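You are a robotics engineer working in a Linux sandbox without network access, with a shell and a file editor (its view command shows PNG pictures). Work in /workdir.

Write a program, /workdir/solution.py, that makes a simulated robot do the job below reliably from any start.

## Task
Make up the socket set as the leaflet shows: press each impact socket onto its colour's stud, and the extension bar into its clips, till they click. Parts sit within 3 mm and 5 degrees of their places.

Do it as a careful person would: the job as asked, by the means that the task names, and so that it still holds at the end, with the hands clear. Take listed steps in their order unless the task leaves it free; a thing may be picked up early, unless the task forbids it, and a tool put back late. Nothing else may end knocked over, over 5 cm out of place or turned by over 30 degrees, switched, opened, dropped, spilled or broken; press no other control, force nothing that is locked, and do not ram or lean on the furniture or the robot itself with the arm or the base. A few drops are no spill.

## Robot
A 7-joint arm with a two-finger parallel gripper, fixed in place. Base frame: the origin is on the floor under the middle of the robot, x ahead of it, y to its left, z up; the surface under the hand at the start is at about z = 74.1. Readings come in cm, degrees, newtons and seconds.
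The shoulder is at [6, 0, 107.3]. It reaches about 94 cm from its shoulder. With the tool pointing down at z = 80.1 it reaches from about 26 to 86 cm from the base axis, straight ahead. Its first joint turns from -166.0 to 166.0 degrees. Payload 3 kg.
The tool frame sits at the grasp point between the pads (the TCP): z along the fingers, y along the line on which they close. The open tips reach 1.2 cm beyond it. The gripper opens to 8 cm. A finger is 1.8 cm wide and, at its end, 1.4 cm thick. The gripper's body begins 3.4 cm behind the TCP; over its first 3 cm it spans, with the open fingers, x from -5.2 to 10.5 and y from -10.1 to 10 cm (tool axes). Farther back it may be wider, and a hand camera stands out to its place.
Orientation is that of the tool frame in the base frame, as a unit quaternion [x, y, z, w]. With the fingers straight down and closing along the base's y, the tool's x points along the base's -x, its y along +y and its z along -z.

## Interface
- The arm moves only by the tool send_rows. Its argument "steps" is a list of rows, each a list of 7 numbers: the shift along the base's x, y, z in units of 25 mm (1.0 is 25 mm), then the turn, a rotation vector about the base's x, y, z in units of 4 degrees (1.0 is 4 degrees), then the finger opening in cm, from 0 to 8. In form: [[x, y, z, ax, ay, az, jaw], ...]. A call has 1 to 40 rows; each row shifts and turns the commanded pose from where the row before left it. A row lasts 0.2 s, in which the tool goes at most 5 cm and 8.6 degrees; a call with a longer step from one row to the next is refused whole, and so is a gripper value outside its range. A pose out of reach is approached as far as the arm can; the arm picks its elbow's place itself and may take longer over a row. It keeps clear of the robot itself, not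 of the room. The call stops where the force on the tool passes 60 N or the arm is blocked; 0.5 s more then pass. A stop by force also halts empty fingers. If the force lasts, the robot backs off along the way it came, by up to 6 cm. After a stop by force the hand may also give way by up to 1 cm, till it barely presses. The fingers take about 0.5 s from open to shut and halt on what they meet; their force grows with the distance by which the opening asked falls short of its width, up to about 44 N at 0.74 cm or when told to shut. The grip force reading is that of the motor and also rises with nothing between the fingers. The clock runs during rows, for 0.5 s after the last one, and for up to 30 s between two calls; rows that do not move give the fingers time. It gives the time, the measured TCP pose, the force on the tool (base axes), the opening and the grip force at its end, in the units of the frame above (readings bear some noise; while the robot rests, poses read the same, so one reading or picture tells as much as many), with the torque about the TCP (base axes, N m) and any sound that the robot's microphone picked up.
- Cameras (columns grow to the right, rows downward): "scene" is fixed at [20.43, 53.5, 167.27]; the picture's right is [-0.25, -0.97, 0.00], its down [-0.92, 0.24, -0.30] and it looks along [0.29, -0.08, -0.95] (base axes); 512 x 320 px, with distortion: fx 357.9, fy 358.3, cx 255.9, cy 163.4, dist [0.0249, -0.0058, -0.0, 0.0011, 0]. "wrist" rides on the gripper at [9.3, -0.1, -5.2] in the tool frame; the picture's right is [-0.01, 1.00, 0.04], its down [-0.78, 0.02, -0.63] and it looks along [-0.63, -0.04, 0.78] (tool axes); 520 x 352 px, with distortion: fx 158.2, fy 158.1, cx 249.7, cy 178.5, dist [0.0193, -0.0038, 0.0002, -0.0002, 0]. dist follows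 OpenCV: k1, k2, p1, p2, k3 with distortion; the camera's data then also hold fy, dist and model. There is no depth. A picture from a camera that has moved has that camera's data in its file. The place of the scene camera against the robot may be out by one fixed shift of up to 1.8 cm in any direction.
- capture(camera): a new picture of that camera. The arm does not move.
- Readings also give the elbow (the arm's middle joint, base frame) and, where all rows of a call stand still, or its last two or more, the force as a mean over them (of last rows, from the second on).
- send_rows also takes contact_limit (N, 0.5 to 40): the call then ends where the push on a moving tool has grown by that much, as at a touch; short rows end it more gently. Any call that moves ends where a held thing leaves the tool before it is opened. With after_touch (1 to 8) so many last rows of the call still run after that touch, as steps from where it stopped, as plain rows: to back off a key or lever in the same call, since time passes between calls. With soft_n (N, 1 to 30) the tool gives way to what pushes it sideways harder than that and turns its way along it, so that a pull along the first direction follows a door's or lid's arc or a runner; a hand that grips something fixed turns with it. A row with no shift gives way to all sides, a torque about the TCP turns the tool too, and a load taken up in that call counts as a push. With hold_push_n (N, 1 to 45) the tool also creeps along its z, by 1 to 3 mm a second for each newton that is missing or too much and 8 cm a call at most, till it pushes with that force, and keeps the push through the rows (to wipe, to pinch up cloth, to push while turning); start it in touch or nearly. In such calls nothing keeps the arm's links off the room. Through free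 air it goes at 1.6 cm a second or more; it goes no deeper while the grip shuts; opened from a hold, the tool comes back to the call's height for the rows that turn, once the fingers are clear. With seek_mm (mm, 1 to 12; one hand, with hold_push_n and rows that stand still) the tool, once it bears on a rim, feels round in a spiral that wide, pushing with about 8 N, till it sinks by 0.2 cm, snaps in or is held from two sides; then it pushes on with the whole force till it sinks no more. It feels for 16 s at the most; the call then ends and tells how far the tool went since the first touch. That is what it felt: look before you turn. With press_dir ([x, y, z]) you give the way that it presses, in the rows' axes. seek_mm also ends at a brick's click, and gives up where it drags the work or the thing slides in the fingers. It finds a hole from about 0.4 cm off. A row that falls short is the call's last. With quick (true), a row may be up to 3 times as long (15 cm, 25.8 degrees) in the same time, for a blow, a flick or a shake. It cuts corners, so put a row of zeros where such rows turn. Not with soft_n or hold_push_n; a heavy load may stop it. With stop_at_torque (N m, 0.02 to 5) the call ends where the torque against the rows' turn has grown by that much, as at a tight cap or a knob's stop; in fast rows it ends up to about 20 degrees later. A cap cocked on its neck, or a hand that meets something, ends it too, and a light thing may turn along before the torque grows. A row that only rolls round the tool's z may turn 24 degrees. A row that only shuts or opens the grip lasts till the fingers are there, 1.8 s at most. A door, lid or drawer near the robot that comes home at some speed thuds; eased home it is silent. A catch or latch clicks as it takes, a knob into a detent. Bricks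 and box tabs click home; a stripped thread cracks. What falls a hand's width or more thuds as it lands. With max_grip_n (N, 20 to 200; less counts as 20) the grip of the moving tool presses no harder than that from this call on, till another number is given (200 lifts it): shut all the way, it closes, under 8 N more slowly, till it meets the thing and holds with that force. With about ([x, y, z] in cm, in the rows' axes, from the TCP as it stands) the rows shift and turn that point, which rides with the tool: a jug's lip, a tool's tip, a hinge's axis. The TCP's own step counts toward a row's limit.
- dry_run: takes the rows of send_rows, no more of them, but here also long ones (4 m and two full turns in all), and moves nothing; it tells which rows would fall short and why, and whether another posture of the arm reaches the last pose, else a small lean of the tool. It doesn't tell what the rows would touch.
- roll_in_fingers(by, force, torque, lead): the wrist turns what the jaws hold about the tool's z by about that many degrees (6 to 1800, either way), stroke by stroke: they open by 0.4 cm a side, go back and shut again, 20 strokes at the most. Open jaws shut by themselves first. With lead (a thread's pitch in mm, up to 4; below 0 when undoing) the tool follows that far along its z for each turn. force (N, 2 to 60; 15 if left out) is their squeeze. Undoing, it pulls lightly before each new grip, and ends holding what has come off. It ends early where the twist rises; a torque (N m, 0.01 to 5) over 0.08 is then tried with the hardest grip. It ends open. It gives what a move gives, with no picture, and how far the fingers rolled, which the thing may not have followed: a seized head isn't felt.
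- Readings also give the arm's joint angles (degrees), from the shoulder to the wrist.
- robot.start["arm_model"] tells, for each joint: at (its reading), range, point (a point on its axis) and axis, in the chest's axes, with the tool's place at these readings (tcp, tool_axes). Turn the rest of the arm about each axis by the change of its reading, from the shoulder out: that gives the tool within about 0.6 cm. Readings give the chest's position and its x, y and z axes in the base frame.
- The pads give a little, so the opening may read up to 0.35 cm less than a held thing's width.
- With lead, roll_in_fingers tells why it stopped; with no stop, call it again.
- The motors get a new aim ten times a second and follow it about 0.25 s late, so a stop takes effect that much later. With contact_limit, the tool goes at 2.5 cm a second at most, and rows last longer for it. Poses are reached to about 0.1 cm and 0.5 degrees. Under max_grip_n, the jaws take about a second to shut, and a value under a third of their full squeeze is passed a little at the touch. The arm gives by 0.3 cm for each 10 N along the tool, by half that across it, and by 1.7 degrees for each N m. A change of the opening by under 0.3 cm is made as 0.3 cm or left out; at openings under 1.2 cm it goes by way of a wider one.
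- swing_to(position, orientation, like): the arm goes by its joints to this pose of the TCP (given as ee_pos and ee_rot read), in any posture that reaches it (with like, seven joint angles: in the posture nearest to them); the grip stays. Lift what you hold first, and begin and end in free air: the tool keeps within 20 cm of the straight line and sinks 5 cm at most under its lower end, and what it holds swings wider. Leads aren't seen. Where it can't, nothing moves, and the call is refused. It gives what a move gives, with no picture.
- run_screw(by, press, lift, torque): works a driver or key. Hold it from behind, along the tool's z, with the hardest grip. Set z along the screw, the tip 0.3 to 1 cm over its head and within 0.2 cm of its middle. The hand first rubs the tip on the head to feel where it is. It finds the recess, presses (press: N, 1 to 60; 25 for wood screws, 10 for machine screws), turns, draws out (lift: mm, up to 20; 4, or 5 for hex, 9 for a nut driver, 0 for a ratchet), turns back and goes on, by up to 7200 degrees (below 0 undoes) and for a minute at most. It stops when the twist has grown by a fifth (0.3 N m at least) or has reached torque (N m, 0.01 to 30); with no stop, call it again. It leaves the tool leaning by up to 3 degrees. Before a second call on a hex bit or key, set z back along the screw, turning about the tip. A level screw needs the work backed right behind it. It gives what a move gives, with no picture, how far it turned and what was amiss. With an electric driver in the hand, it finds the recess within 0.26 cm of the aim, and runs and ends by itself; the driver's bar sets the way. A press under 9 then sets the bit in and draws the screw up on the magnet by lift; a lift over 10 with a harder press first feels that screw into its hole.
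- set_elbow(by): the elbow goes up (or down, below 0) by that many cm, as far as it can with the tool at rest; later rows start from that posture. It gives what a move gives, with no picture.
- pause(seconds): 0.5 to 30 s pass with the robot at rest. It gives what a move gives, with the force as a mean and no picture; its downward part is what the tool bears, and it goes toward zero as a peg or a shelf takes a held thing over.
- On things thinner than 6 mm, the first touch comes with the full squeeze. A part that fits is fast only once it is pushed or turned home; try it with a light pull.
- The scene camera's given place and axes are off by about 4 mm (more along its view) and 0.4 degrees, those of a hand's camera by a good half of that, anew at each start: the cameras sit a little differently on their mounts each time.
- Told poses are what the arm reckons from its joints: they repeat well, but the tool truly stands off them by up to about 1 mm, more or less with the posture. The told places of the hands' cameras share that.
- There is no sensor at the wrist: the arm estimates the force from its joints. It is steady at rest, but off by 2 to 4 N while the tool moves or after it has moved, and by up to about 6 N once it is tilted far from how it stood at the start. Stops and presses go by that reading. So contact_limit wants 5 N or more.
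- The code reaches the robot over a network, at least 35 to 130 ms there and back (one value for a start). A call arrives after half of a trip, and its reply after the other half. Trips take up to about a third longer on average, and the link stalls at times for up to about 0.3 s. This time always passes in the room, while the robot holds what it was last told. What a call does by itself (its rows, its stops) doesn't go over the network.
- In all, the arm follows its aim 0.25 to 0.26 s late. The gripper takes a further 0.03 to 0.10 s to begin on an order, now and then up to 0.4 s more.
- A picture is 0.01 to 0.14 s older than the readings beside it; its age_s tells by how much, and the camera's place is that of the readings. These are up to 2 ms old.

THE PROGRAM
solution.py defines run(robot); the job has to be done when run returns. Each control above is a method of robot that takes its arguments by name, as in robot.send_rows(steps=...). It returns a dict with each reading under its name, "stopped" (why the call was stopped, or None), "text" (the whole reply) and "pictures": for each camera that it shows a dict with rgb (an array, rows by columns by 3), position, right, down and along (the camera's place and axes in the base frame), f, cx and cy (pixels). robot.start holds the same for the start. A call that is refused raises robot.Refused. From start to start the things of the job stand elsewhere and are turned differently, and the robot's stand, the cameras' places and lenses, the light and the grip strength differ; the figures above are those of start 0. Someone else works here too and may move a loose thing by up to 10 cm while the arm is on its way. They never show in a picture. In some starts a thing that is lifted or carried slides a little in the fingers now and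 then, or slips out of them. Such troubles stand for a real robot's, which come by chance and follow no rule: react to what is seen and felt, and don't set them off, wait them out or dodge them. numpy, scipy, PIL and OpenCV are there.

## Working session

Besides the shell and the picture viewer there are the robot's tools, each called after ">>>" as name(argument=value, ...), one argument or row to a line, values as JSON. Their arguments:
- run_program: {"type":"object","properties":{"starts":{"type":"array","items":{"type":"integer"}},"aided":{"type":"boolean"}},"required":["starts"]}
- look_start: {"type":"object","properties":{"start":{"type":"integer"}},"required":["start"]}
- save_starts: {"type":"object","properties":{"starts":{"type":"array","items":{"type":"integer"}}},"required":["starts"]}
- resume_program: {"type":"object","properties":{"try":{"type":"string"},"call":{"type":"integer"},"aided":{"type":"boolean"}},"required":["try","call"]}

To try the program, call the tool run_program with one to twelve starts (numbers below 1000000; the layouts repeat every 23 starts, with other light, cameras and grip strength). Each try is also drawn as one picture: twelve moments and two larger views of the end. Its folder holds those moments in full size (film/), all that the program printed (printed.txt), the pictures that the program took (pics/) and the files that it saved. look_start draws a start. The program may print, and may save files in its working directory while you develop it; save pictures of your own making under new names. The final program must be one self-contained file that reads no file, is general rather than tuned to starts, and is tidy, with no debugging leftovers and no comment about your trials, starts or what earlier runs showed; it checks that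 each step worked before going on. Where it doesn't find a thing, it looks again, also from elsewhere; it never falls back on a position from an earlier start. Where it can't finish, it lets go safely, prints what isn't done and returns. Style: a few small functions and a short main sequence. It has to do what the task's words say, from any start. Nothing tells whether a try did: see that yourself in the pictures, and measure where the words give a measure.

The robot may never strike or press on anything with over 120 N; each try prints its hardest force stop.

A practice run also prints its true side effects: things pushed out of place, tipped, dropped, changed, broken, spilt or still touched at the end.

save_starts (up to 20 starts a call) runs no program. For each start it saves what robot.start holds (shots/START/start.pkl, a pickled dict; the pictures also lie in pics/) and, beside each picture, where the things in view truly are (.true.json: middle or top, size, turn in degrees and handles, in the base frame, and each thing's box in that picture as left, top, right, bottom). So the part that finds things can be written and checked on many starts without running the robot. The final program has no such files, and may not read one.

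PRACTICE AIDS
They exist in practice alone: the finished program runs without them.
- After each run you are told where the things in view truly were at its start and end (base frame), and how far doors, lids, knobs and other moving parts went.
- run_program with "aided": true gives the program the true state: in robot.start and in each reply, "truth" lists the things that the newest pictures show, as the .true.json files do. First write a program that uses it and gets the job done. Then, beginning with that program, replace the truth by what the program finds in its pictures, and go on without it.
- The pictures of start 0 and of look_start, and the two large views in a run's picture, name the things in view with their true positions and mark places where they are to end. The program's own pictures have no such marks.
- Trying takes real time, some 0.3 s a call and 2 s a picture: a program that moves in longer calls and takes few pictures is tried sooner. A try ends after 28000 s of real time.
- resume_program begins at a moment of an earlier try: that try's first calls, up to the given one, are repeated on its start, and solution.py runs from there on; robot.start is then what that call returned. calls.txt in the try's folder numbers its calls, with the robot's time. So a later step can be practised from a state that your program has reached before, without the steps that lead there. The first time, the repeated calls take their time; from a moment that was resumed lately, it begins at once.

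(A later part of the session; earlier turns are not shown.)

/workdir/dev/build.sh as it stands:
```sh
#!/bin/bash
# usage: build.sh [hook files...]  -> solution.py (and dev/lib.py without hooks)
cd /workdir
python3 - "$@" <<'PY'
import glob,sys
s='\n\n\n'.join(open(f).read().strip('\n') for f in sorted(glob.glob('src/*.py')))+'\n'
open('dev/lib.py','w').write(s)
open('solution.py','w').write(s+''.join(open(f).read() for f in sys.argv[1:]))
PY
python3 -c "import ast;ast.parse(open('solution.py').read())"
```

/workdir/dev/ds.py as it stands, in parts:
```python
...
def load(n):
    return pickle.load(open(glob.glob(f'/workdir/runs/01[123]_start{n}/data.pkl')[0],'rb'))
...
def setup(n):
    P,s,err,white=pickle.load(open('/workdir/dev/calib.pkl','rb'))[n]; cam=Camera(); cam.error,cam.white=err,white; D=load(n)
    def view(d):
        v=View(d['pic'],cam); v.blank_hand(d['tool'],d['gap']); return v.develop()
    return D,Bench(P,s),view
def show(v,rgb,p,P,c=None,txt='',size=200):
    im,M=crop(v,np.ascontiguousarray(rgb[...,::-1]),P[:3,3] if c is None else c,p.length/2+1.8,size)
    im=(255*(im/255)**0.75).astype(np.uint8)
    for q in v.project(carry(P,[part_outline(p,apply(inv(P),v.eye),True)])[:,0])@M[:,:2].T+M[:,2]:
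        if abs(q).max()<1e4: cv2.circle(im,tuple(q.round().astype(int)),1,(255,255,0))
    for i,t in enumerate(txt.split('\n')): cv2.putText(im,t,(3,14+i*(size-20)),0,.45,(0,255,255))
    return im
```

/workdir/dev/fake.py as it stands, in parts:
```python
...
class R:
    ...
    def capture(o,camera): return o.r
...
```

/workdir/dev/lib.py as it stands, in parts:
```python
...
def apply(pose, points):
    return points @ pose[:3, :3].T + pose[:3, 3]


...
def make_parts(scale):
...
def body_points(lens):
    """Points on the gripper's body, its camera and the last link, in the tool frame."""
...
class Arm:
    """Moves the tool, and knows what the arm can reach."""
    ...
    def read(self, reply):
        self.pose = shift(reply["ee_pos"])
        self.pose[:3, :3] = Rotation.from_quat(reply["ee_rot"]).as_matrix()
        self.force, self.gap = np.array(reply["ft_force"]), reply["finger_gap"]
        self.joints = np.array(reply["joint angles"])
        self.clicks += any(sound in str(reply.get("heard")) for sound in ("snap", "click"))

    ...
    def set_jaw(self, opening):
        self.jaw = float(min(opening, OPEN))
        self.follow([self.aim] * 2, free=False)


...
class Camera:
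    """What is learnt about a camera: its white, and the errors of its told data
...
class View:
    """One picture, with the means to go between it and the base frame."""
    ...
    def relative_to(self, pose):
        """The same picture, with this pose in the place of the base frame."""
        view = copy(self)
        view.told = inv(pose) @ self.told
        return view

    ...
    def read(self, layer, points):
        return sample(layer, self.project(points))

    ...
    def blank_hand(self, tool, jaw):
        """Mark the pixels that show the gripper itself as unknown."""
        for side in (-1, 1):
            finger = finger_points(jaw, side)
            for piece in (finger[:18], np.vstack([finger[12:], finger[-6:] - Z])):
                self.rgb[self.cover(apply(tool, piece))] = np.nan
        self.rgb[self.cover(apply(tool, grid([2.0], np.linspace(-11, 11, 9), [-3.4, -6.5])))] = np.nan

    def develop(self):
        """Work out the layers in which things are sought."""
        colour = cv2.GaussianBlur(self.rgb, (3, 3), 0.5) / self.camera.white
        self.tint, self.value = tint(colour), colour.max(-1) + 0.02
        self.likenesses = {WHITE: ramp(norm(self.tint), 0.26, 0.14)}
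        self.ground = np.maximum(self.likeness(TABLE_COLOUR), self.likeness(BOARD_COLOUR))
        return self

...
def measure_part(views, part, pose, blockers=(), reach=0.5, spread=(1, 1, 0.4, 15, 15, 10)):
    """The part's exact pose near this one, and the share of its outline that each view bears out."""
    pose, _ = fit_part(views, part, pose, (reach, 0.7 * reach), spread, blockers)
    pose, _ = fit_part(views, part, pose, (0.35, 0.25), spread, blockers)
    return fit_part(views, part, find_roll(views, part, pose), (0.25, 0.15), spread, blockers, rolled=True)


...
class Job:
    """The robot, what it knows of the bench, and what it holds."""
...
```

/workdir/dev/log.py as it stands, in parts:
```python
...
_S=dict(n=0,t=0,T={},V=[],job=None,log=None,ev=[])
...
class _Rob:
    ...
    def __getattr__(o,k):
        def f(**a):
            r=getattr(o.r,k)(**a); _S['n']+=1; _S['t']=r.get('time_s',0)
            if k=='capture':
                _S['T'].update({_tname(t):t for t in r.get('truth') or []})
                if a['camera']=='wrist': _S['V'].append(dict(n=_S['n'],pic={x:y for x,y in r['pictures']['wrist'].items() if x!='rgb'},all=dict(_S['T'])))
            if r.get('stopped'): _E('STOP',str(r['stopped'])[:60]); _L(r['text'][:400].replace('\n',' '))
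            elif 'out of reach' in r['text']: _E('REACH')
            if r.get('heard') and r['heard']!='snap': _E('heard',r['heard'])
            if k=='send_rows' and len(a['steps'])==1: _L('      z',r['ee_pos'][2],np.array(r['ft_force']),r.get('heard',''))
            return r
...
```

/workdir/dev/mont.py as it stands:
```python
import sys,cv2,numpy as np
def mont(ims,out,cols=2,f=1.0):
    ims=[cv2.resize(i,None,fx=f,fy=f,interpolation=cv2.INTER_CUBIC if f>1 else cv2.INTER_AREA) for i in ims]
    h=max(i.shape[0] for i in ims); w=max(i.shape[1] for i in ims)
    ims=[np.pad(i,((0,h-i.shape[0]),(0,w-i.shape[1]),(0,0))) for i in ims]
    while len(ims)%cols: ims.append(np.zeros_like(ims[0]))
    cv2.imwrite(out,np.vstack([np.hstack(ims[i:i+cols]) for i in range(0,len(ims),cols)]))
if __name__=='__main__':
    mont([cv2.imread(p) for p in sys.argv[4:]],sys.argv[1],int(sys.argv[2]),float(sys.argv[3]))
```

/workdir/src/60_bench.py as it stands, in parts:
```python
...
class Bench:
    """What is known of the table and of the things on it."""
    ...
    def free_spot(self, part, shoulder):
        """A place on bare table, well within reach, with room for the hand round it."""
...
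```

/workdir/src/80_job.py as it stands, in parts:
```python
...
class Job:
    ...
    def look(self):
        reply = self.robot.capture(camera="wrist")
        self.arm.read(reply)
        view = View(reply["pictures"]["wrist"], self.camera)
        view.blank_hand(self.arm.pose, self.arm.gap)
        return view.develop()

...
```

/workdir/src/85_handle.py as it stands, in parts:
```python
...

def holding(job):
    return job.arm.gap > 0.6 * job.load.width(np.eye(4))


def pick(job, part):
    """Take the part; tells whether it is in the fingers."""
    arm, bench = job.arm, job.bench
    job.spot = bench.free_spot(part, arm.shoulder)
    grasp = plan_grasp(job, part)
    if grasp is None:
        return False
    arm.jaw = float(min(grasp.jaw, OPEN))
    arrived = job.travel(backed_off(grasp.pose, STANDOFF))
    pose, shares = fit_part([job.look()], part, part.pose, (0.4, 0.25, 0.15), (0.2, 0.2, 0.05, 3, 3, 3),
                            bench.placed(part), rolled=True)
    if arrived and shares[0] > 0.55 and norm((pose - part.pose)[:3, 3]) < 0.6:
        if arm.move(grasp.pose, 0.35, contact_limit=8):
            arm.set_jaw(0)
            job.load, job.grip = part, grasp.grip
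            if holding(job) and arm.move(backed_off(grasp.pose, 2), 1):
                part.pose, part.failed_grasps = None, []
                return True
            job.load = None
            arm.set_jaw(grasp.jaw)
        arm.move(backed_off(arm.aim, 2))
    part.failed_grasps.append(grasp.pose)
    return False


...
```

```bash
cd /workdir && python3 - <<'E'
s=open('src/80_job.py').read()
s=s.replace('''        reply = self.robot.capture(camera="wrist")
        self.arm.read(reply)
        view = View(reply["pictures"]["wrist"], self.camera)''','''        view = View(self.robot.capture(camera="wrist")["pictures"]["wrist"], self.camera)''')
open('src/80_job.py','w').write(s)
s=open('src/85_handle.py').read()
s=s.replace('''def holding(job):
    return job''','''def holding(job):
    """Shut the fingers, if they are not yet; tells whether the load is between them."""
    job.arm.set_jaw(0)
    return job''').replace('''            arm.set_jaw(0)
            job.load, job.grip''','''            job.load, job.grip''')
open('src/85_handle.py','w').write(s)
s=open('dev/log.py').read()
s=s.replace("r.get('time_s',0)","r.get('time_s',_S['t'])")
open('dev/log.py','w').write(s)
E
dev/build.sh dev/log.py
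```

```text
(no output)
```

>>> run_program(
  starts=[18],
  aided=true,
)

```text
start 18: the program ran to its end; ended at 813 s after 566 calls; force stops 0; side effects: none; picture: runs/016_start18/film.png
truly, at the start (base frame, cm): socket holder middle [53.1, -0.9, 76.2], turned -141.0 degrees; fifteen-millimetre impact socket middle [43.4, 21.7, 76.5], turned 163.0 degrees; seventeen-millimetre impact socket middle [40.8, 29.6, 76.5], turned -165.0 degrees; nineteen-millimetre impact socket middle [40.6, -27.2, 75.8], turned -153.0 degrees; twenty-one-millimetre impact socket middle [42.0, 18.3, 76.8], turned 78.0 degrees; twenty-two-millimetre impact socket middle [53.0, 28.6, 77.1], turned -76.0 degrees; twenty-four-millimetre impact socket middle [71.5, -21.6, 77.2], turned 7.0 degrees; twenty-seven-millimetre impact socket middle [50.8, -19.7, 77.2], turned 32.0 degrees; thirty-millimetre impact socket middle [71.5, -2.3, 76.4], turned -134.0 degrees; long extension bar middle [57.3, 22.3, 76.8], turned 84.0 degrees; socket set parts board middle [49.6, 23.0, 75.6], turned 84.0 degrees
truly, at the end (base frame, cm): socket holder middle [53.1, -0.9, 76.2], turned -141.0 degrees; fifteen-millimetre impact socket middle [59.1, 4.5, 77.6], turned 131.0 degrees; seventeen-millimetre impact socket middle [55.0, 1.1, 77.6], turned 129.0 degrees; nineteen-millimetre impact socket middle [50.8, -2.3, 77.6], turned 128.0 degrees; twenty-one-millimetre impact socket middle [46.7, -5.8, 77.7], turned 128.0 degrees; twenty-two-millimetre impact socket middle [62.6, 0.3, 77.6], turned -140.0 degrees; twenty-four-millimetre impact socket middle [58.4, -3.1, 77.7], turned 38.0 degrees; twenty-seven-millimetre impact socket middle [54.2, -6.5,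 77.7], turned 40.0 degrees; thirty-millimetre impact socket middle [50.1, -9.9, 77.7], turned -140.0 degrees; long extension bar middle [49.7, 3.3, 77.3], turned -140.0 degrees; socket set parts board middle [49.6, 23.0, 75.6], turned 84.0 degrees; socket set parts board middle [62.9, -21.8, 74.9], turned 101.0 degrees; leaflet middle [88.7, 1.9, 88.3], turned -86.0 degrees
All eight sockets and the extension bar have clicked home.
['76:noentry 78.70', '102:nopick 30', '230:noentry 78.33', '243:noentry 78.31', '257:noentry 78.34', '283:STOP stopped in row 6: the held thing left the tool; the commande', '285:lost']
```

```bash
cd /workdir; sed -n '12,125p' runs/016_start18/log.txt | cut -c1-170; tail -1 runs/016_start18/log.txt; ls runs/016_start18/pics | wc -l
```

```text
 23   33 calib [53.1 -0.9 75.9] ax[0. 0. 1.] err[ 0.01 -0.02 -0.28] tilt 0 0.93 [-0.13  0.38  0.16 -0.19  0.06 -0.2  -0.02  0.03]
 25   46   look [-18.  67.  87.  -0. -20.  44.] [-13.  31.  -4. 115.   7.  15. -49.] gap 8.00
 25   46    id 24 1 0.42 [ 71.5 -21.6  77.2] ax[0.01 0.   1.  ] err[-0.01  0.03 -0.  ] tilt 0
 27   51   look [-17.  66.  85.  -0. -20. -91.] [ 12.  36. -27. 114.  44.  18.  60.] gap 8.00
 27   51    id 24 2 0.30 [ 71.4 -21.6  77.3] ax[0. 0. 1.] err[-0.05  0.01  0.07] tilt 0
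 27   51  inspect 24 True 2.49
 27   51  grasp 24 0.14 jaw 4.81 [-18.3  68.9  78.4  -0.1   0.2 -93.9] grip [0.   0.   1.17] [-0.  0. -1.] spot [33.2  45.2  74.57] 0.20
 29   55   look [-18.  69.  83.  -0.   0. -94.] [ 10.  49. -34.  91.  32.  51.  76.] gap 4.81
 29   55    pre 0.92 [0.11 0.01 0.01] [ 71.4 -21.6  77.3] ax[0. 0. 1.] err[-0.05  0.01  0.07] tilt 0
 32   61  picked gap 3.21 of 3.21
 34   64   look [ -3.  52.  85.   0.  -0. -77.] [ 31.  22. -33. 132.  23.  32.  61.] gap 3.21
 35   65    hand 0.91 [ 0.03  0.06 -0.06] ang 0.42 roll 1.25 [58.5 -3.1 83.5] ax[ 0.01 -0.01  1.  ] err[ 0.05 -0.04  0.05] tilt 0
 35   65    holder 0.97 [0.02 0.  ] yaw -140.54 [ 0.03 -0.02] -141.00
 35   65    holder 0.97 [0.02 0.  ] yaw -140.54 [ 0.03 -0.02] -141.00
 36   66       z 84.53 [ 0.6 -0.8 -0.8] 
 38   69       z 80.24 [ 0.7  0.  -0.5] 
 39   70       z 79.94 [ 0.3 -0.1  0.5] 
 40   70       z 79.80 [-0.6 -0.3  3.8] 
 41   71       z 79.67 [-1.3 -1.2  6.6] 
 42   72       z 79.47 [-1.   0.7  3.4] 
 43   73       z 79.41 [-1.9  0.4  7.5] 
 44   73       z 79.37 [-3.4  0.   9.8] 
 45   74       z 79.37 [-1.6 -1.   9.7] 
 46   75       z 79.33 [-1.3 -1.1 12. ] 
 47   76       z 79.28 [-1.9 -1.  14. ] 
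 48   76       z 79.27 [-2.1 -1.2 15. ] 
 49   77       z 78.87 [-1.   2.2 15. ] snap
 50   78       z 78.87 [3.  1.8 3.5] 
 52   81  pressed [ -3.41  52.45  78.9   -0.23  -0.36 -78.38]
 52   81 FITTED 24 mm socket 3.16
 54   86   look [ 31.  53.  87.  -0. -20.   0.] [ 35.  14.  -3. 144.   5.   2.  -4.] gap 8.00
 54   86    id 22 1 0.49 [53.  28.6 77.1] ax[0.01 0.02 1.  ] err[-0.04 -0.01 -0.02] tilt 0
 56   90   look [ 30.  52.  85.   0. -20.  91.] [ 16.  17.   8. 143. -32.  -0. -66.] gap 8.00
 56   90    id 22 2 0.50 [52.9 28.6 77.1] ax[0.01 0.01 1.  ] err[-0.08 -0.04  0.02] tilt 0
 56   90      other 15 2 0.07 [43.3 21.6 76.6] ax[ 0.26  0.96 -0.05] err[-0.08 -0.07  0.1 ] tilt 90
 56   90      other ex 2 0.08 [57.3 22.2 76.8] ax[ 0.1   1.   -0.01] err[ 0.01 -0.09 -0.01] tilt 10
 56   90  inspect 22 True 2.46
 56   90  grasp 22 0.16 jaw 4.55 [31.3 54.9 78.2 -0.4  0.8 73.6] grip [ 0.   -0.    1.07] [-0. -0. -1.] spot [33.2  45.2  74.57] 0.31
 58   95       z 82.71 [0.2 0.  1.1] 
 59   95   look [31. 55. 83. -0.  1. 74.] [ 13.  25.  17. 126. -14.  31. -64.] gap 4.49
 59   95    pre 0.92 [ 0.04 -0.03  0.03] [52.9 28.6 77.1] ax[0.01 0.01 1.  ] err[-0.08 -0.04  0.02] tilt 0
 62  101  picked gap 2.96 of 2.95
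 64  104   look [ 0. 57. 84. -0.  0. 39.] [ -1.  24.   1. 124.  -2.  33. -38.] gap 2.96
 65  105    hand 0.93 [ 0.06  0.02 -0.07] ang 0.56 roll -0.86 [62.6  0.3 83.4] ax[-0. -0.  1.] err[-0.04  0.    0.1 ] tilt 1
 65  105    holder 0.93 [-0.07 -0.06] yaw -140.55 [-0.04 -0.07] -141.00
 65  105    holder 0.92 [-0.07 -0.06] yaw -140.56 [-0.04 -0.07] -141.00
 66  106       z 84.36 [1.  0.8 0.1] 
 68  109       z 80.08 [0.7 0.5 0.8] 
 69  110       z 79.84 [0.4 0.3 0.2] 
 70  111       z 79.64 [ 1.2 -0.8  2.4] 
 71  112       z 79.60 [-0.3 -0.9  4.7] 
 72  112       z 79.55 [-0.7  1.2  9. ] 
 73  113       z 79.55 [-2.5 -0.1  9.8] 
 74  114       z 79.55 [-2.6  1.6 11.8] 
 75  115       z 79.55 [-3.5  1.7 14.1] 
 76  116 !! noentry 78.70
 78  117   look [ 0. 57. 84. -0.  0. 40.] [ -1.  24.   2. 124.  -2.  33. -38.] gap 2.96
 79  118    hand 0.93 [-0.05  0.01 -0.03] ang 0.15 roll 0.11 [62.5  0.4 83.4] ax[ 0. -0.  1.] err[-0.05 -0.03  0.09] tilt 0
 79  118    holder 0.92 [0.02 0.06] yaw -140.55 [-0.02 -0.01] -141.00
 79  118    holder 0.92 [0.02 0.06] yaw -140.56 [-0.02 -0.01] -141.00
 80  119       z 84.33 [ 0.  -1.4 -0.9] 
 82  122       z 80.05 [-0.2  0.5  0.5] 
 83  123       z 79.75 [0.3 0.  0.3] 
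 84  124       z 79.57 [1.2 0.3 1.9] 
 85  124       z 79.52 [-1.5 -0.1  8.2] 
 86  125       z 79.39 [0.  0.2 3. ] 
 87  126       z 79.20 [-1.   0.5  6. ] 
 88  127       z 79.14 [-2.4  1.5  9.8] 
 89  128       z 79.13 [-1.1  0.8  9.9] 
 90  128       z 79.09 [-1.1  0.9 12.3] 
 91  129       z 79.04 [-1.6  0.7 13.7] 
 92  130       z 78.65 [-1.2 -0.8 10. ] snap
 93  131       z 78.65 [ 1.9 -1.2  3.9] 
 95  133  pressed [ 0.34 56.58 78.67 -0.45  0.2  39.85]
 95  133 FITTED 22 mm socket 3.70
 97  135   look [ -1.  63.  87.  -0. -20.  44.] [ -3.  26.   1. 123.  -4.  11. -41.] gap 8.00
 97  135    id 30 1 0.65 [71.5 -2.4 76.4] ax[ 0.01 -0.    1.  ] err[-0.04 -0.05 -0.03] tilt 0
 99  140   look [ -2.  65.  85.   0.   0. -45.] [ 13.  35. -16. 105.  13.  42.  37.] gap 8.00
 99  140    id 30 2 0.58 [71.5 -2.4 76.4] ax[ 0.01 -0.    1.  ] err[-0.01 -0.06 -0.02] tilt 0
 99  140  inspect 30 True 2.86
 99  140  grasp 30 0.06 jaw 5.55 [ -2.1  65.5  77.5   0.    0.4 -27. ] grip [0.   0.   1.17] [ 0. -0. -1.] spot [33.2  45.2  74.57] 0.19
102  145   look [ -2.  66.  82.  -0.   0. -27.] [  9.  39. -12. 102.  11.  41.  20.] gap 5.61
102  145    pre 0.03 [ 0.07 -0.17  0.01] [71.5 -2.4 76.4] ax[ 0.01 -0.    1.  ] err[-2.01 -9.26 -0.02] tilt 0
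102  145 !! nopick 30
104  147   look [ -2.  64.  86.   0. -20.   0.] [  3.  27.  -5. 122.   8.  11.  -6.] gap 8.00
104  147    id 30 1 0.57 [73.5  7.  76.4] ax[0.01 0.   1.  ] err[-0.04  0.06 -0.04] tilt 0
106  150   look [  5.  65.  86.   0. -20. -44.] [ 17.  30. -11. 118.  20.  13.  29.] gap 8.00
106  150    id 30 2 0.55 [73.4  6.9 76.4] ax[0.01 0.   1.  ] err[-0.08  0.02  0.01] tilt 0
106  150  inspect 30 True 2.72
106  150  grasp 30 0.21 jaw 5.55 [  5.9  67.8  77.6  -0.1   0.4 -20.4] grip [0.   0.   1.17] [ 0. -0. -1.] spot [33.2  45.2  74.57] 0.21
109  155   look [  6.  68.  82.   0.   1. -20.] [14. 42. -9. 96.  9. 44. 15.] gap 5.61
109  155    pre 0.90 [-0.03 -0.02  0.  ] [73.4  6.9 76.4] ax[0.01 0.   1.  ] err[-0.08  0.02  0.01] tilt 0
112  161  picked gap 3.97 of 3.95
114  164   look [-13.  45.  85.  -0.   0.  -8.] [  7.  10. -19. 147.   7.  24.   3.] gap 3.97
115  165    hand 1.00 [ 0.04 -0.   -0.1 ] ang 0.25 roll -1.02 [49.9 -9.9 83.6] ax[-0.  0.  1.] err[-0.06 -0.03  0.07] tilt 0
115  165    holder 0.89 [0.06 0.02] yaw -140.53 [0.03 0.01] -141.00
115  165    holder 0.89 [0.06 0.02] yaw -140.53 [0.03 0.01] -141.00
118  170       z 80.07 [-0.4 -0.7 -0.2] 
119  171       z 79.87 [0.6 0.5 0.5] 
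120  171       z 79.74 [-0.2  0.8  3.6] 
121  172       z 79.73 [-0.9  0.9  6.7] 
122  173       z 79.53 [ 1.  -1.1  2.8] 
123  174       z 79.39 [-0.3  0.3  8.6] 
124  174       z 79.34 [-0.6  0.9 10.1] 
125  175       z 79.34 [-1.2  1.  11.6] 
126  176       z 79.25 [-2.1  1.4 14.8] 
127  177       z 78.82 [-1.3  0.1  6.5] snap
128  178       z 78.82 [ 0.2 -0.2  4.2] 
130  181  pressed [-12.72  45.23  78.86  -0.03   0.24  -6.79]
130  181 FITTED 30 mm socket 6.75
132  183   look [-24.  48.  87.  -0. -15.   1.] [ -3.   8. -18. 150.  15.   8. -12.] gap 7.96
132  183    id 27 1 0.66 [ 50.7 -19.7  77.2] ax[0.01 0.   1.  ] err[-0.07  0.04  0.03] tilt 0
134  187   look [-25.  49.  86.  -0.   0.  91.] [-19.  13.  -6. 139.   3.  28. -93.] gap 7.96
134  187    id 27 2 0.57 [ 50.7 -19.7  77.2] ax[0. 0. 1.] err[-0.08  0.03  0.03] tilt 0
566  813 cpu 80.16
188
```

```bash
cd /workdir; awk '$1>=180 && $1<=335' runs/016_start18/log.txt | grep -v "other\|inspect" | awk '!/holder/ || !s[$1]++' | awk '/ z /{printf "%s/%s ",$4,$(NF); next}{print}' | cut -c1-260
```

```text
76.51/4.7] 76.51/5.6] 183  253  set down [58.97 52.85 76.52 -0.8   0.44 60.51]
185  254   look [58. 52. 84. -0. -0. 46.] [ 39.  20.  18. 133. -13.  29. -37.] gap 7.98
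185  254    id 17 1 0.21 [32.9 45.2 75.6] ax[-0.47  0.88 -0.11] err[-0.07  0.03 -0.07] tilt 90
187  258   look [ 59.  54.  84.   0.   0. 136.] [  24.   24.   33.  129.  -25.   32. -118.] gap 7.98
187  258    id 17 2 0.14 [33.  45.1 75.8] ax[-0.49  0.87 -0.04] err[-0.03 -0.07  0.1 ] tilt 90
187  258  grasp 17 2.95 jaw 3.93 [ 60.2  53.1  76.4 -40.8  24.5  59. ] grip [0.33 0.   1.18] [-0.71 -0.   -0.71] spot [33.2  45.2  74.57] 0.39
190  266   look [ 60.  53.  81. -41.  25.  59.] [ 61.  40.  11. 104. -41.  79. -24.] gap 3.99
190  266    pre 0.99 [-0.    0.06  0.01] [33.  45.1 75.8] ax[-0.49  0.87 -0.04] err[-0.03 -0.07  0.1 ] tilt 90
193  271  picked gap 2.27 of 2.33
195  277   look [ 59.  52.  85. -14. -37. -19.] [  -7.   36.   63.  139. -125.   38.  117.] gap 2.27
196  278    hand 1.00 [ 0.12  0.04 -0.09] ang 3.27 roll 0.08 [33.  45.2 83.4] ax[0.09 0.12 0.99] err[-0.11 -0.03  0.01] tilt 3
78.21/2.3] 78.07/1.1] 77.95/1.6] 77.84/0.8] 77.71/0.4] 77.66/1.6] 77.66/3.5] 77.67/6.3] 208  291  set down [ 59.    52.43  77.66 -11.44 -36.01 -20.01]
210  294   look [59. 52. 85. -0. -0.  0.] [-16.  57.  75. 128. -71.  60.  44.] gap 8.00
210  294    id 17 1 0.29 [33.3 45.3 76. ] ax[0.   0.04 1.  ] err[ 0.1   0.   -0.28] tilt 0
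212  298   look [58. 53. 85.  0.  0. 91.] [-16.  66.  78. 125. -76.  67. -46.] gap 8.00
212  298    id 17 2 0.24 [33.2 45.2 76.3] ax[-0.01  0.01  1.  ] err[ 0.01 -0.13  0.04] tilt 0
212  298  grasp 17 0.01 jaw 3.93 [58.9 52.7 77.4 -1.   0.2 91.4] grip [-0.    0.    1.07] [ 0.  0. -1.] spot [33.2  45.2  74.57] 0.26
215  302   look [59. 53. 82. -1.  0. 92.] [-14.  67.  74. 125. -79.  66. -45.] gap 3.99
215  302    pre 0.90 [-0.01  0.05 -0.02] [33.2 45.2 76.3] ax[-0.01  0.01  1.  ] err[ 0.01 -0.13  0.04] tilt 0
218  307  picked gap 2.37 of 2.33
220  312   look [ 1. 49. 84. -0. -0. 68.] [-77.  57.  76. 133. -73.  59. -22.] gap 2.37
221  313    hand 0.91 [ 0.32  0.02 -0.41] ang 4.47 roll 1.59 [54.8  0.9 83.7] ax[-0.03 -0.07  1.  ] err[-0.18 -0.34  0.45] tilt 1
221  313    holder 0.85 [ 0.04 -0.  ] yaw -140.50 [-0.01 -0.03] -141.00
79.76/4.3] 79.69/8.1] 79.69/9.4] 79.65/12.1] 79.61/13.7] 79.57/15.6] 230  325 !! noentry 78.33
232  326   look [  1.  49.  84.  -2.  -4. 156.] [ -80.   62.   78.  136.  -82.   61. -105.] gap 2.37
233  327    hand 0.88 [-0.04  0.   -0.03] ang 0.88 roll -6.76 [54.9  1.1 83.4] ax[-0.02 -0.01  1.  ] err[ 0.27 -0.12  0.48] tilt 4
233  327    holder 0.88 [ 0.   -0.01] yaw -140.50 [-0.01 -0.04] -141.00
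79.75/0.8] 79.66/6.5] 79.64/9.8] 79.63/9.7] 79.61/11.6] 79.57/13.3] 79.56/16.6] 243  338 !! noentry 78.31
245  339   look [  1.  49.  84.  -2.  -3. 164.] [ -79.   62.   78.  135.  -81.   62. -113.] gap 2.37
246  340    hand 0.87 [0.03 0.03 0.03] ang 0.18 roll 4.44 [55.   1.  83.3] ax[-0. -0.  1.] err[ 0.27 -0.1   0.43] tilt 3
246  340    holder 0.86 [0.02 0.  ] yaw -140.56 [ 0.01 -0.04] -141.00
79.67/4.3] 79.63/7.3] 79.60/9.2] 79.60/11.6] 79.29/6.7] 79.27/9.1] 79.22/] 79.18/14.4] 257  351 !! noentry 78.34
259  355   look [ 59.  52.  84.  -2.  -3. 151.] [ -17.   68.   79.  128.  -83.   68. -102.] gap 2.37
260  356    hand 0.94 [-0.4  -0.04  0.37] ang 3.56 roll 0.06 [32.8 45.  82.9] ax[-0.06 -0.02  1.  ] err[-0.06 -0.08  0.05] tilt 3
77.88/0.5] 77.73/1.6] 77.74/1.5] 77.64/1.7] 77.50/] 77.40/1.2] 77.41/3.7] 77.41/] 272  370  set down [ 58.92  52.81  77.38   0.17  -0.23 151.66]
274  372   look [ 58.  54.  85.   0.   0. 135.] [-16.  68.  79. 124. -77.  69. -90.] gap 7.98
274  372    id 17 1 0.21 [33.2 45.1 76.2] ax[-0.02 -0.03  1.  ] err[-0.03 -0.06 -0.14] tilt 0
276  376   look [ 60.  51.  86.  -0. -20.  44.] [-26.  63.  79. 140. -99.  52.  15.] gap 7.98
276  376    id 17 2 0.23 [33.2 45.1 76.3] ax[-0. -0.  1.] err[-0.01 -0.05 -0.04] tilt 0
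276  376  grasp 17 0.13 jaw 3.93 [58.9 52.7 77.3 -0.1 -0.4 61.6] grip [0.   0.   1.07] [ 0. -0. -1.] spot [33.2  45.2  74.57] 0.24
279  381   look [59. 53. 82.  0. -0. 62.] [-14.  67.  74. 125. -79.  64. -15.] gap 3.99
279  381    pre 0.96 [0.02 0.01 0.03] [33.2 45.1 76.3] ax[-0. -0.  1.] err[-0.01 -0.05 -0.04] tilt 0
282  387  picked gap 2.33 of 2.33
283  388 !! STOP stopped in row 6: the held thing left the tool; the commande
388.2/[-0.0005 284  388   look [53. 52. 84. -0. -0. 62.] [-22.  64.  77. 127. -76.  65. -17.] gap 0.00
285  389 !! lost
287  392   look [ 54.  50.  87.  -0. -20.  44.] [-32.  61.  79. 140. -97.  50.  16.] gap 7.98
287  392    id 17 1 0.02 [33.9 48.7 75.7] ax[ 0.01  0.99 -0.15] err[-0.1  -0.08 -0.02] tilt 90
289  396   look [ 60.  57.  84.  -0.  -0. 136.] [ -9.  69.  76. 117. -76.  69. -92.] gap 7.98
289  396    id 17 2 0.08 [34.  48.7 75.8] ax[ 0.08  1.   -0.02] err[-0.03 -0.06  0.06] tilt 90
291  403   look [ 61.  55.  84.  -0.  -0. -46.] [ -4.  51.  66. 122. -62.  53.  85.] gap 7.98
291  403    id 17 2 0.22 [34.  48.8 75.8] ax[ 0.1   0.99 -0.02] err[-0.03 -0.04  0.09] tilt 90
291  403  grasp 17 1.40 jaw 3.93 [ 60.2  56.2  76.4   7.6 -17.   24.1] grip [0.21 0.   0.56] [-0.94 -0.    0.34] spot [33.2  45.2  74.57] 4.26
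294  414   look [ 60.  56.  81.   8. -17.  24.] [-11.  61.  64. 126. -88.  37.  26.] gap 3.99
294  414    pre 0.89 [-0.   -0.11  0.05] [34.  48.8 75.8] ax[ 0.1   0.99 -0.02] err[-0.03 -0.04  0.09] tilt 90
297  419  picked gap 2.29 of 2.33
299  423   look [59. 53. 83. 20.  0. 91.] [-22.  73.  75. 125. -65.  56. -58.] gap 2.27
300  424    hand 0.81 [ 0.1   0.04 -0.17] ang 2.97 roll -1.74 [33.4 45.1 82.9] ax[-0.88  0.47  0.05] err[ 0.08 -0.11  0.08] tilt 89
300  424    hand 0.81 [ 0.1   0.04 -0.17] ang 2.97 roll -1.74 [33.4 45.1 82.9] ax[-0.88  0.47  0.05] err[ 0.08 -0.11  0.08] tilt 89
300  424    hand 0.51 [0.   0.22 0.18] ang 15.75 roll -0.25 [33.1 45.  82.6] ax[-0.84  0.46  0.27] err[-0.19 -0.16 -0.21] tilt 89
300  424    hand 0.75 [0.15 0.02 0.02] ang 20.87 roll -14.98 [33.4 45.1 82.7] ax[-0.81  0.46 -0.35] err[ 0.07 -0.08 -0.11] tilt 89
300  424    hand 0.35 [ 1.19  0.06 -0.35] ang 10.78 roll 26.61 [34.3 44.5 82.7] ax[-0.82  0.55 -0.17] err[ 1.01 -0.67 -0.12] tilt 89
300  424    hand 0.57 [ 0.07 -0.01  0.25] ang 13.22 roll -25.59 [33.3 45.2 82.5] ax[-0.87  0.43  0.22] err[-0.04  0.02 -0.3 ] tilt 89
300  424    hand 0.87 [-0.03  0.    0.63] ang 16.89 roll -3.43 [33.1 45.3 82.2] ax[-0.83  0.48 -0.29] err[-0.24  0.12 -0.62] tilt 89
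77.28/2.3] 77.13/1.4] 77.05/2.3] 77.03/0.9] 76.91/1.1] 76.79/1.4] 76.79/4.7] 311  439  set down [ 58.63  52.26  76.8   19.2  -31.5   31.29]
313  441   look [59. 52. 84. -0.  0.  0.] [-15.  57.  74. 128. -71.  59.  44.] gap 8.00
313  441    id 17 1 0.31 [33.3 45.  75.6] ax[ 0.01  1.   -0.05] err[ 0.03  0.07 -0.15] tilt 90
315  445   look [58. 53. 84. -0.  0. 91.] [-16.  65.  76. 125. -76.  66. -46.] gap 8.00
315  445    id 17 2 0.20 [33.2 44.9 75.7] ax[-0.01  1.   -0.02] err[-0.07 -0.03  0.04] tilt 90
315  445  grasp 17 4.01 jaw 3.93 [ 59.4  53.4  76.3 -21.5  35.4  31.3] grip [ 0.44 -0.    1.15] [-0.77 -0.   -0.64] spot [33.2  45.2  74.57] 0.43
318  452   look [ 59.  53.  81. -22.  35.  31.] [ 21.  63.  58.  93. -56. 101.   6.] gap 3.97
318  452    pre 1.00 [-0.    0.09 -0.03] [33.2 44.9 75.7] ax[-0.01  1.   -0.02] err[-0.07 -0.03  0.04] tilt 90
321  458  picked gap 2.27 of 2.33
323  462   look [ 59.  52.  85. -10. -39. -14.] [ -17.   48.   70.  140. -129.   44.  106.] gap 2.27
324  463    hand 0.92 [-0.2   0.    0.05] ang 0.86 roll 3.86 [33.3 45.3 83.6] ax[0.12 0.14 0.98] err[0.06 0.03 0.07] tilt 9
78.10/] 78.00/1.5] 77.91/1.9] 77.78/1.6] 77.67/] 77.67/] 77.59/1.2] 77.59/4.2] 77.58/] 
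```

```bash
cd /workdir/dev; ls ../runs/016_start18/pics | sed -n '1,12p' | tr '\n' ' '; sed -i 's/return D,Bench(P,s),view/return D,Bench(P,s,[view(d) for d in D[:6]]),view/' ds.py; cat >> ds.py <<'E'
class Run:
    def __init__(o,pat):
        o.dir=sorted(glob.glob('/workdir/runs/'+pat))[-1]; o.D=pickle.load(open(o.dir+'/data.pkl','rb')); o.cam=Camera(); o.cam.__dict__.update(o.D['camera'])
        fs=sorted(glob.glob(o.dir+'/pics/*_wrist.png'),key=lambda f:int(f.split('/')[-1].split('_')[0]))[1:]; o.V={d['n']:dict(d,f=f) for d,f in zip(o.D['V'],fs)}; o.parts={p.name[:2]:p for p in make_parts(o.D['scale'] or 1)}
    def rgb(o,n): return cv2.imread(o.V[n]['f'])[...,::-1]
    def view(o,n):
        d=o.V[n]; v=View(dict(d['pic'],rgb=o.rgb(n)),o.cam); v.blank_hand(d['tool'],d['gap']); return v.develop()
    def job(o,n):
        d=o.V[n]; j=Job.__new__(Job); r=type('R',(),dict(start=o.D['start'])); j.arm=Arm(r); j.arm.pose=j.arm.aim=d['tool']; j.arm.gap=d['gap']; j.camera=o.cam; j.lens=o.D['lens']; j.body=body_points(j.lens)
        ks=list(o.V); b=j.bench=Bench(o.V[ks[min(12,len(ks)-1)]]['holder'],o.D['scale'],[o.view(k) for k in ks[:6]]); b.holder=d['holder']
        for p,(P,c) in zip(b.parts,d['parts']): p.pose,p.clicked=P,c
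        j.P={p.name[:2]:p for p in b.parts}; j.load=d['load'] and j.P[d['load'][:2]]; j.grip=d['grip']; j.spot=b.free_spot(j.load or b.parts[0],j.arm.shoulder); return j
E
rm -f ../v/a.png; python3 - <<'E'
from ds import *
r=Run('016*'); ims=[]
for n,d in r.V.items():
    if d['load'] and d['gap']>1 and d['grip'][2,2]<-.97 and d['gap']<2.9:
        p=r.parts[d['load'][:2]]; v=r.view(n).relative_to(d['tool']); c=apply(inv(d['tool']),np.array(d['all'][p.name]['centre'])); G=d['grip'].copy(); G[:3,3]=c*[1,0,1]
        P,e=measure_part([v],p,G,spread=(0.3, 0.1, 0.3, 4, 4, 10)); print(n,p.name,e,(P-G)[:3,3])
        if n not in (232,245,259): ims+=[np.vstack([show(v,r.rgb(n),p,G,c,'%d true'%n,320),show(v,np.nan_to_num(v.rgb).astype(np.uint8),p,P,c,'fit',320)])]
mont(ims,'../v/a.png',5)
E
```

```text
000_scene.json 000_scene.png 000_wrist.json 000_wrist.png 001_scene.json 001_scene.png 003_wrist.json 003_wrist.png 005_wrist.json 005_wrist.png 008_wrist.json 008_wrist.png 220 17 mm socket [0.91] [ 0.37  0.03 -0.43]
232 17 mm socket [0.88] [ 0.34  0.02 -0.46]
245 17 mm socket [0.87] [ 0.31  0.03 -0.41]
259 17 mm socket [0.94] [-0.09  0.04 -0.05]
349 17 mm socket [0.98] [-0.04  0.02 -0.  ]
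404 15 mm socket [0.66] [ 0.17 -0.12 -0.44]
463 21 mm socket [0.79] [ 0.29  0.   -0.41]
518 19 mm socket [0.9] [ 0.32  0.04 -0.33]
```

View /workdir/v/a.png

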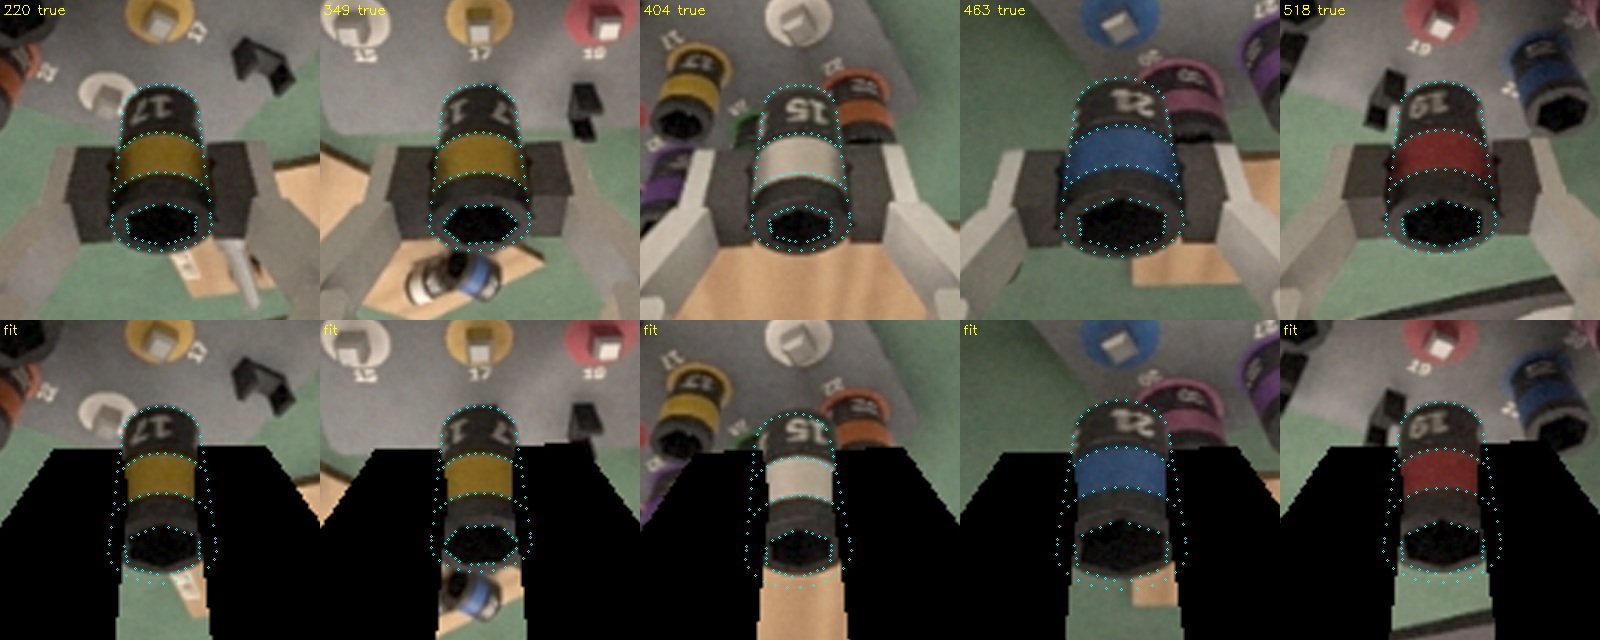

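```bash
cd /workdir; cat > dev/elbow.py <<'E'

def run(robot):
    np.set_printoptions(precision=2,suppress=True)
    def sh(r): print(np.array(r['joint angles']).round(),r['elbow'],r['ee_pos'],r['time_s'],r.get('stopped'),r['text'][:130].split('time_s')[0])
    sh(robot.start)
    for by in (10,40,40):
        try: sh(robot.set_elbow(by=by))
        except robot.Refused as e: print(by,e)
    r=robot.start
    j=list(r['joint angles']); j[0],j[2],j[4]=1,0,0; j[1],j[5],j[6]=15,30,-68
    sh(robot.swing_to(position=r['ee_pos'],orientation=r['ee_rot'],like=j))
E
dev/build.sh dev/elbow.py; sed -n 219,222p runs/016_start18/calls.txt | cut -c1-100
```

```text
219 311.6 s send_rows
220 311.7 s capture
221 312.7 s send_rows
222 316.8 s send_rows
```

>>> resume_program(
  try="016_start18",
  call=220,
  aided=true,
)

```text
start 18: the program ran to its end; ended at 317 s after 4 calls; force stops 0; side effects: wj sockets socket17 is still touched; picture: runs/017_start18/film.png
truly, at the start (base frame, cm): socket holder middle [53.1, -0.9, 76.2], turned -141.0 degrees; fifteen-millimetre impact socket middle [43.4, 21.7, 76.5], turned 163.0 degrees; seventeen-millimetre impact socket middle [40.8, 29.6, 76.5], turned -165.0 degrees; nineteen-millimetre impact socket middle [40.6, -27.2, 75.8], turned -153.0 degrees; twenty-one-millimetre impact socket middle [42.0, 18.3, 76.8], turned 78.0 degrees; twenty-two-millimetre impact socket middle [53.0, 28.6, 77.1], turned -76.0 degrees; twenty-four-millimetre impact socket middle [71.5, -21.6, 77.2], turned 7.0 degrees; twenty-seven-millimetre impact socket middle [50.8, -19.7, 77.2], turned 32.0 degrees; thirty-millimetre impact socket middle [71.5, -2.3, 76.4], turned -134.0 degrees; long extension bar middle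 [57.3, 22.3, 76.8], turned 84.0 degrees; socket set parts board middle [49.6, 23.0, 75.6], turned 84.0 degrees
truly, at the end (base frame, cm): socket holder middle [53.1, -0.9, 76.2], turned -141.0 degrees; fifteen-millimetre impact socket middle [43.4, 21.7, 76.5], turned 163.0 degrees; seventeen-millimetre impact socket middle [55.0, 1.2, 83.3], turned 39.0 degrees; nineteen-millimetre impact socket middle [40.6, -27.2, 75.8], turned -153.0 degrees; twenty-one-millimetre impact socket middle [42.0, 18.3, 76.8], turned 78.0 degrees; twenty-two-millimetre impact socket middle [62.6, 0.3, 77.6], turned -140.0 degrees; twenty-four-millimetre impact socket middle [58.4, -3.1, 77.7], turned 38.0 degrees; twenty-seven-millimetre impact socket middle [54.2, -6.5, 77.7], turned 40.0 degrees; thirty-millimetre impact socket middle [50.1, -9.9, 77.7], turned -140.0 degrees; long extension bar middle [57.3, 22.3, 76.8], turned 84.0 degrees; socket set parts board middle [49.6, 23.0, 75.6], turned 84.0 degrees; socket set parts board middle [62.9, -21.8, 74.9], turned 101.0 degrees; leaflet middle [88.7, 1.9, 88.3], turned -86.0 degrees; shaft cap middle [58.9, 42.2, 76.1], turned -78.0 degrees; pump crank middle [50.2, 46.0, 78.4], turned -78.0 degrees; wing nut middle [66.7, 43.5, 76.3], turned -83.0 degrees
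[-77.  57.  76. 133. -73.  59. -22.] [20.0, -25.1, 122.79] [54.94, 1.13, 84.42] 311.7 None taken
[-63.  30.  60. 136. -47.  37. -35.] [21.3, -14.1, 132.38] [54.89, 1.17, 84.41] 313.1 None 
[-42.  19.  40. 139. -26.  29. -49.] [21.7, -6.92, 135.1] [54.9, 1.15, 84.43] 314.4 None 
[-27.  16.  27. 139. -16.  27. -56.] [21.82, -3.99, 135.59] [54.89, 1.16, 84.41] 315.6 None 
[ -4.  14.   5. 140.  -3.  26. -66.] [21.69, -0.4, 135.89] [54.92, 1.12, 84.43] 317.0 None
```

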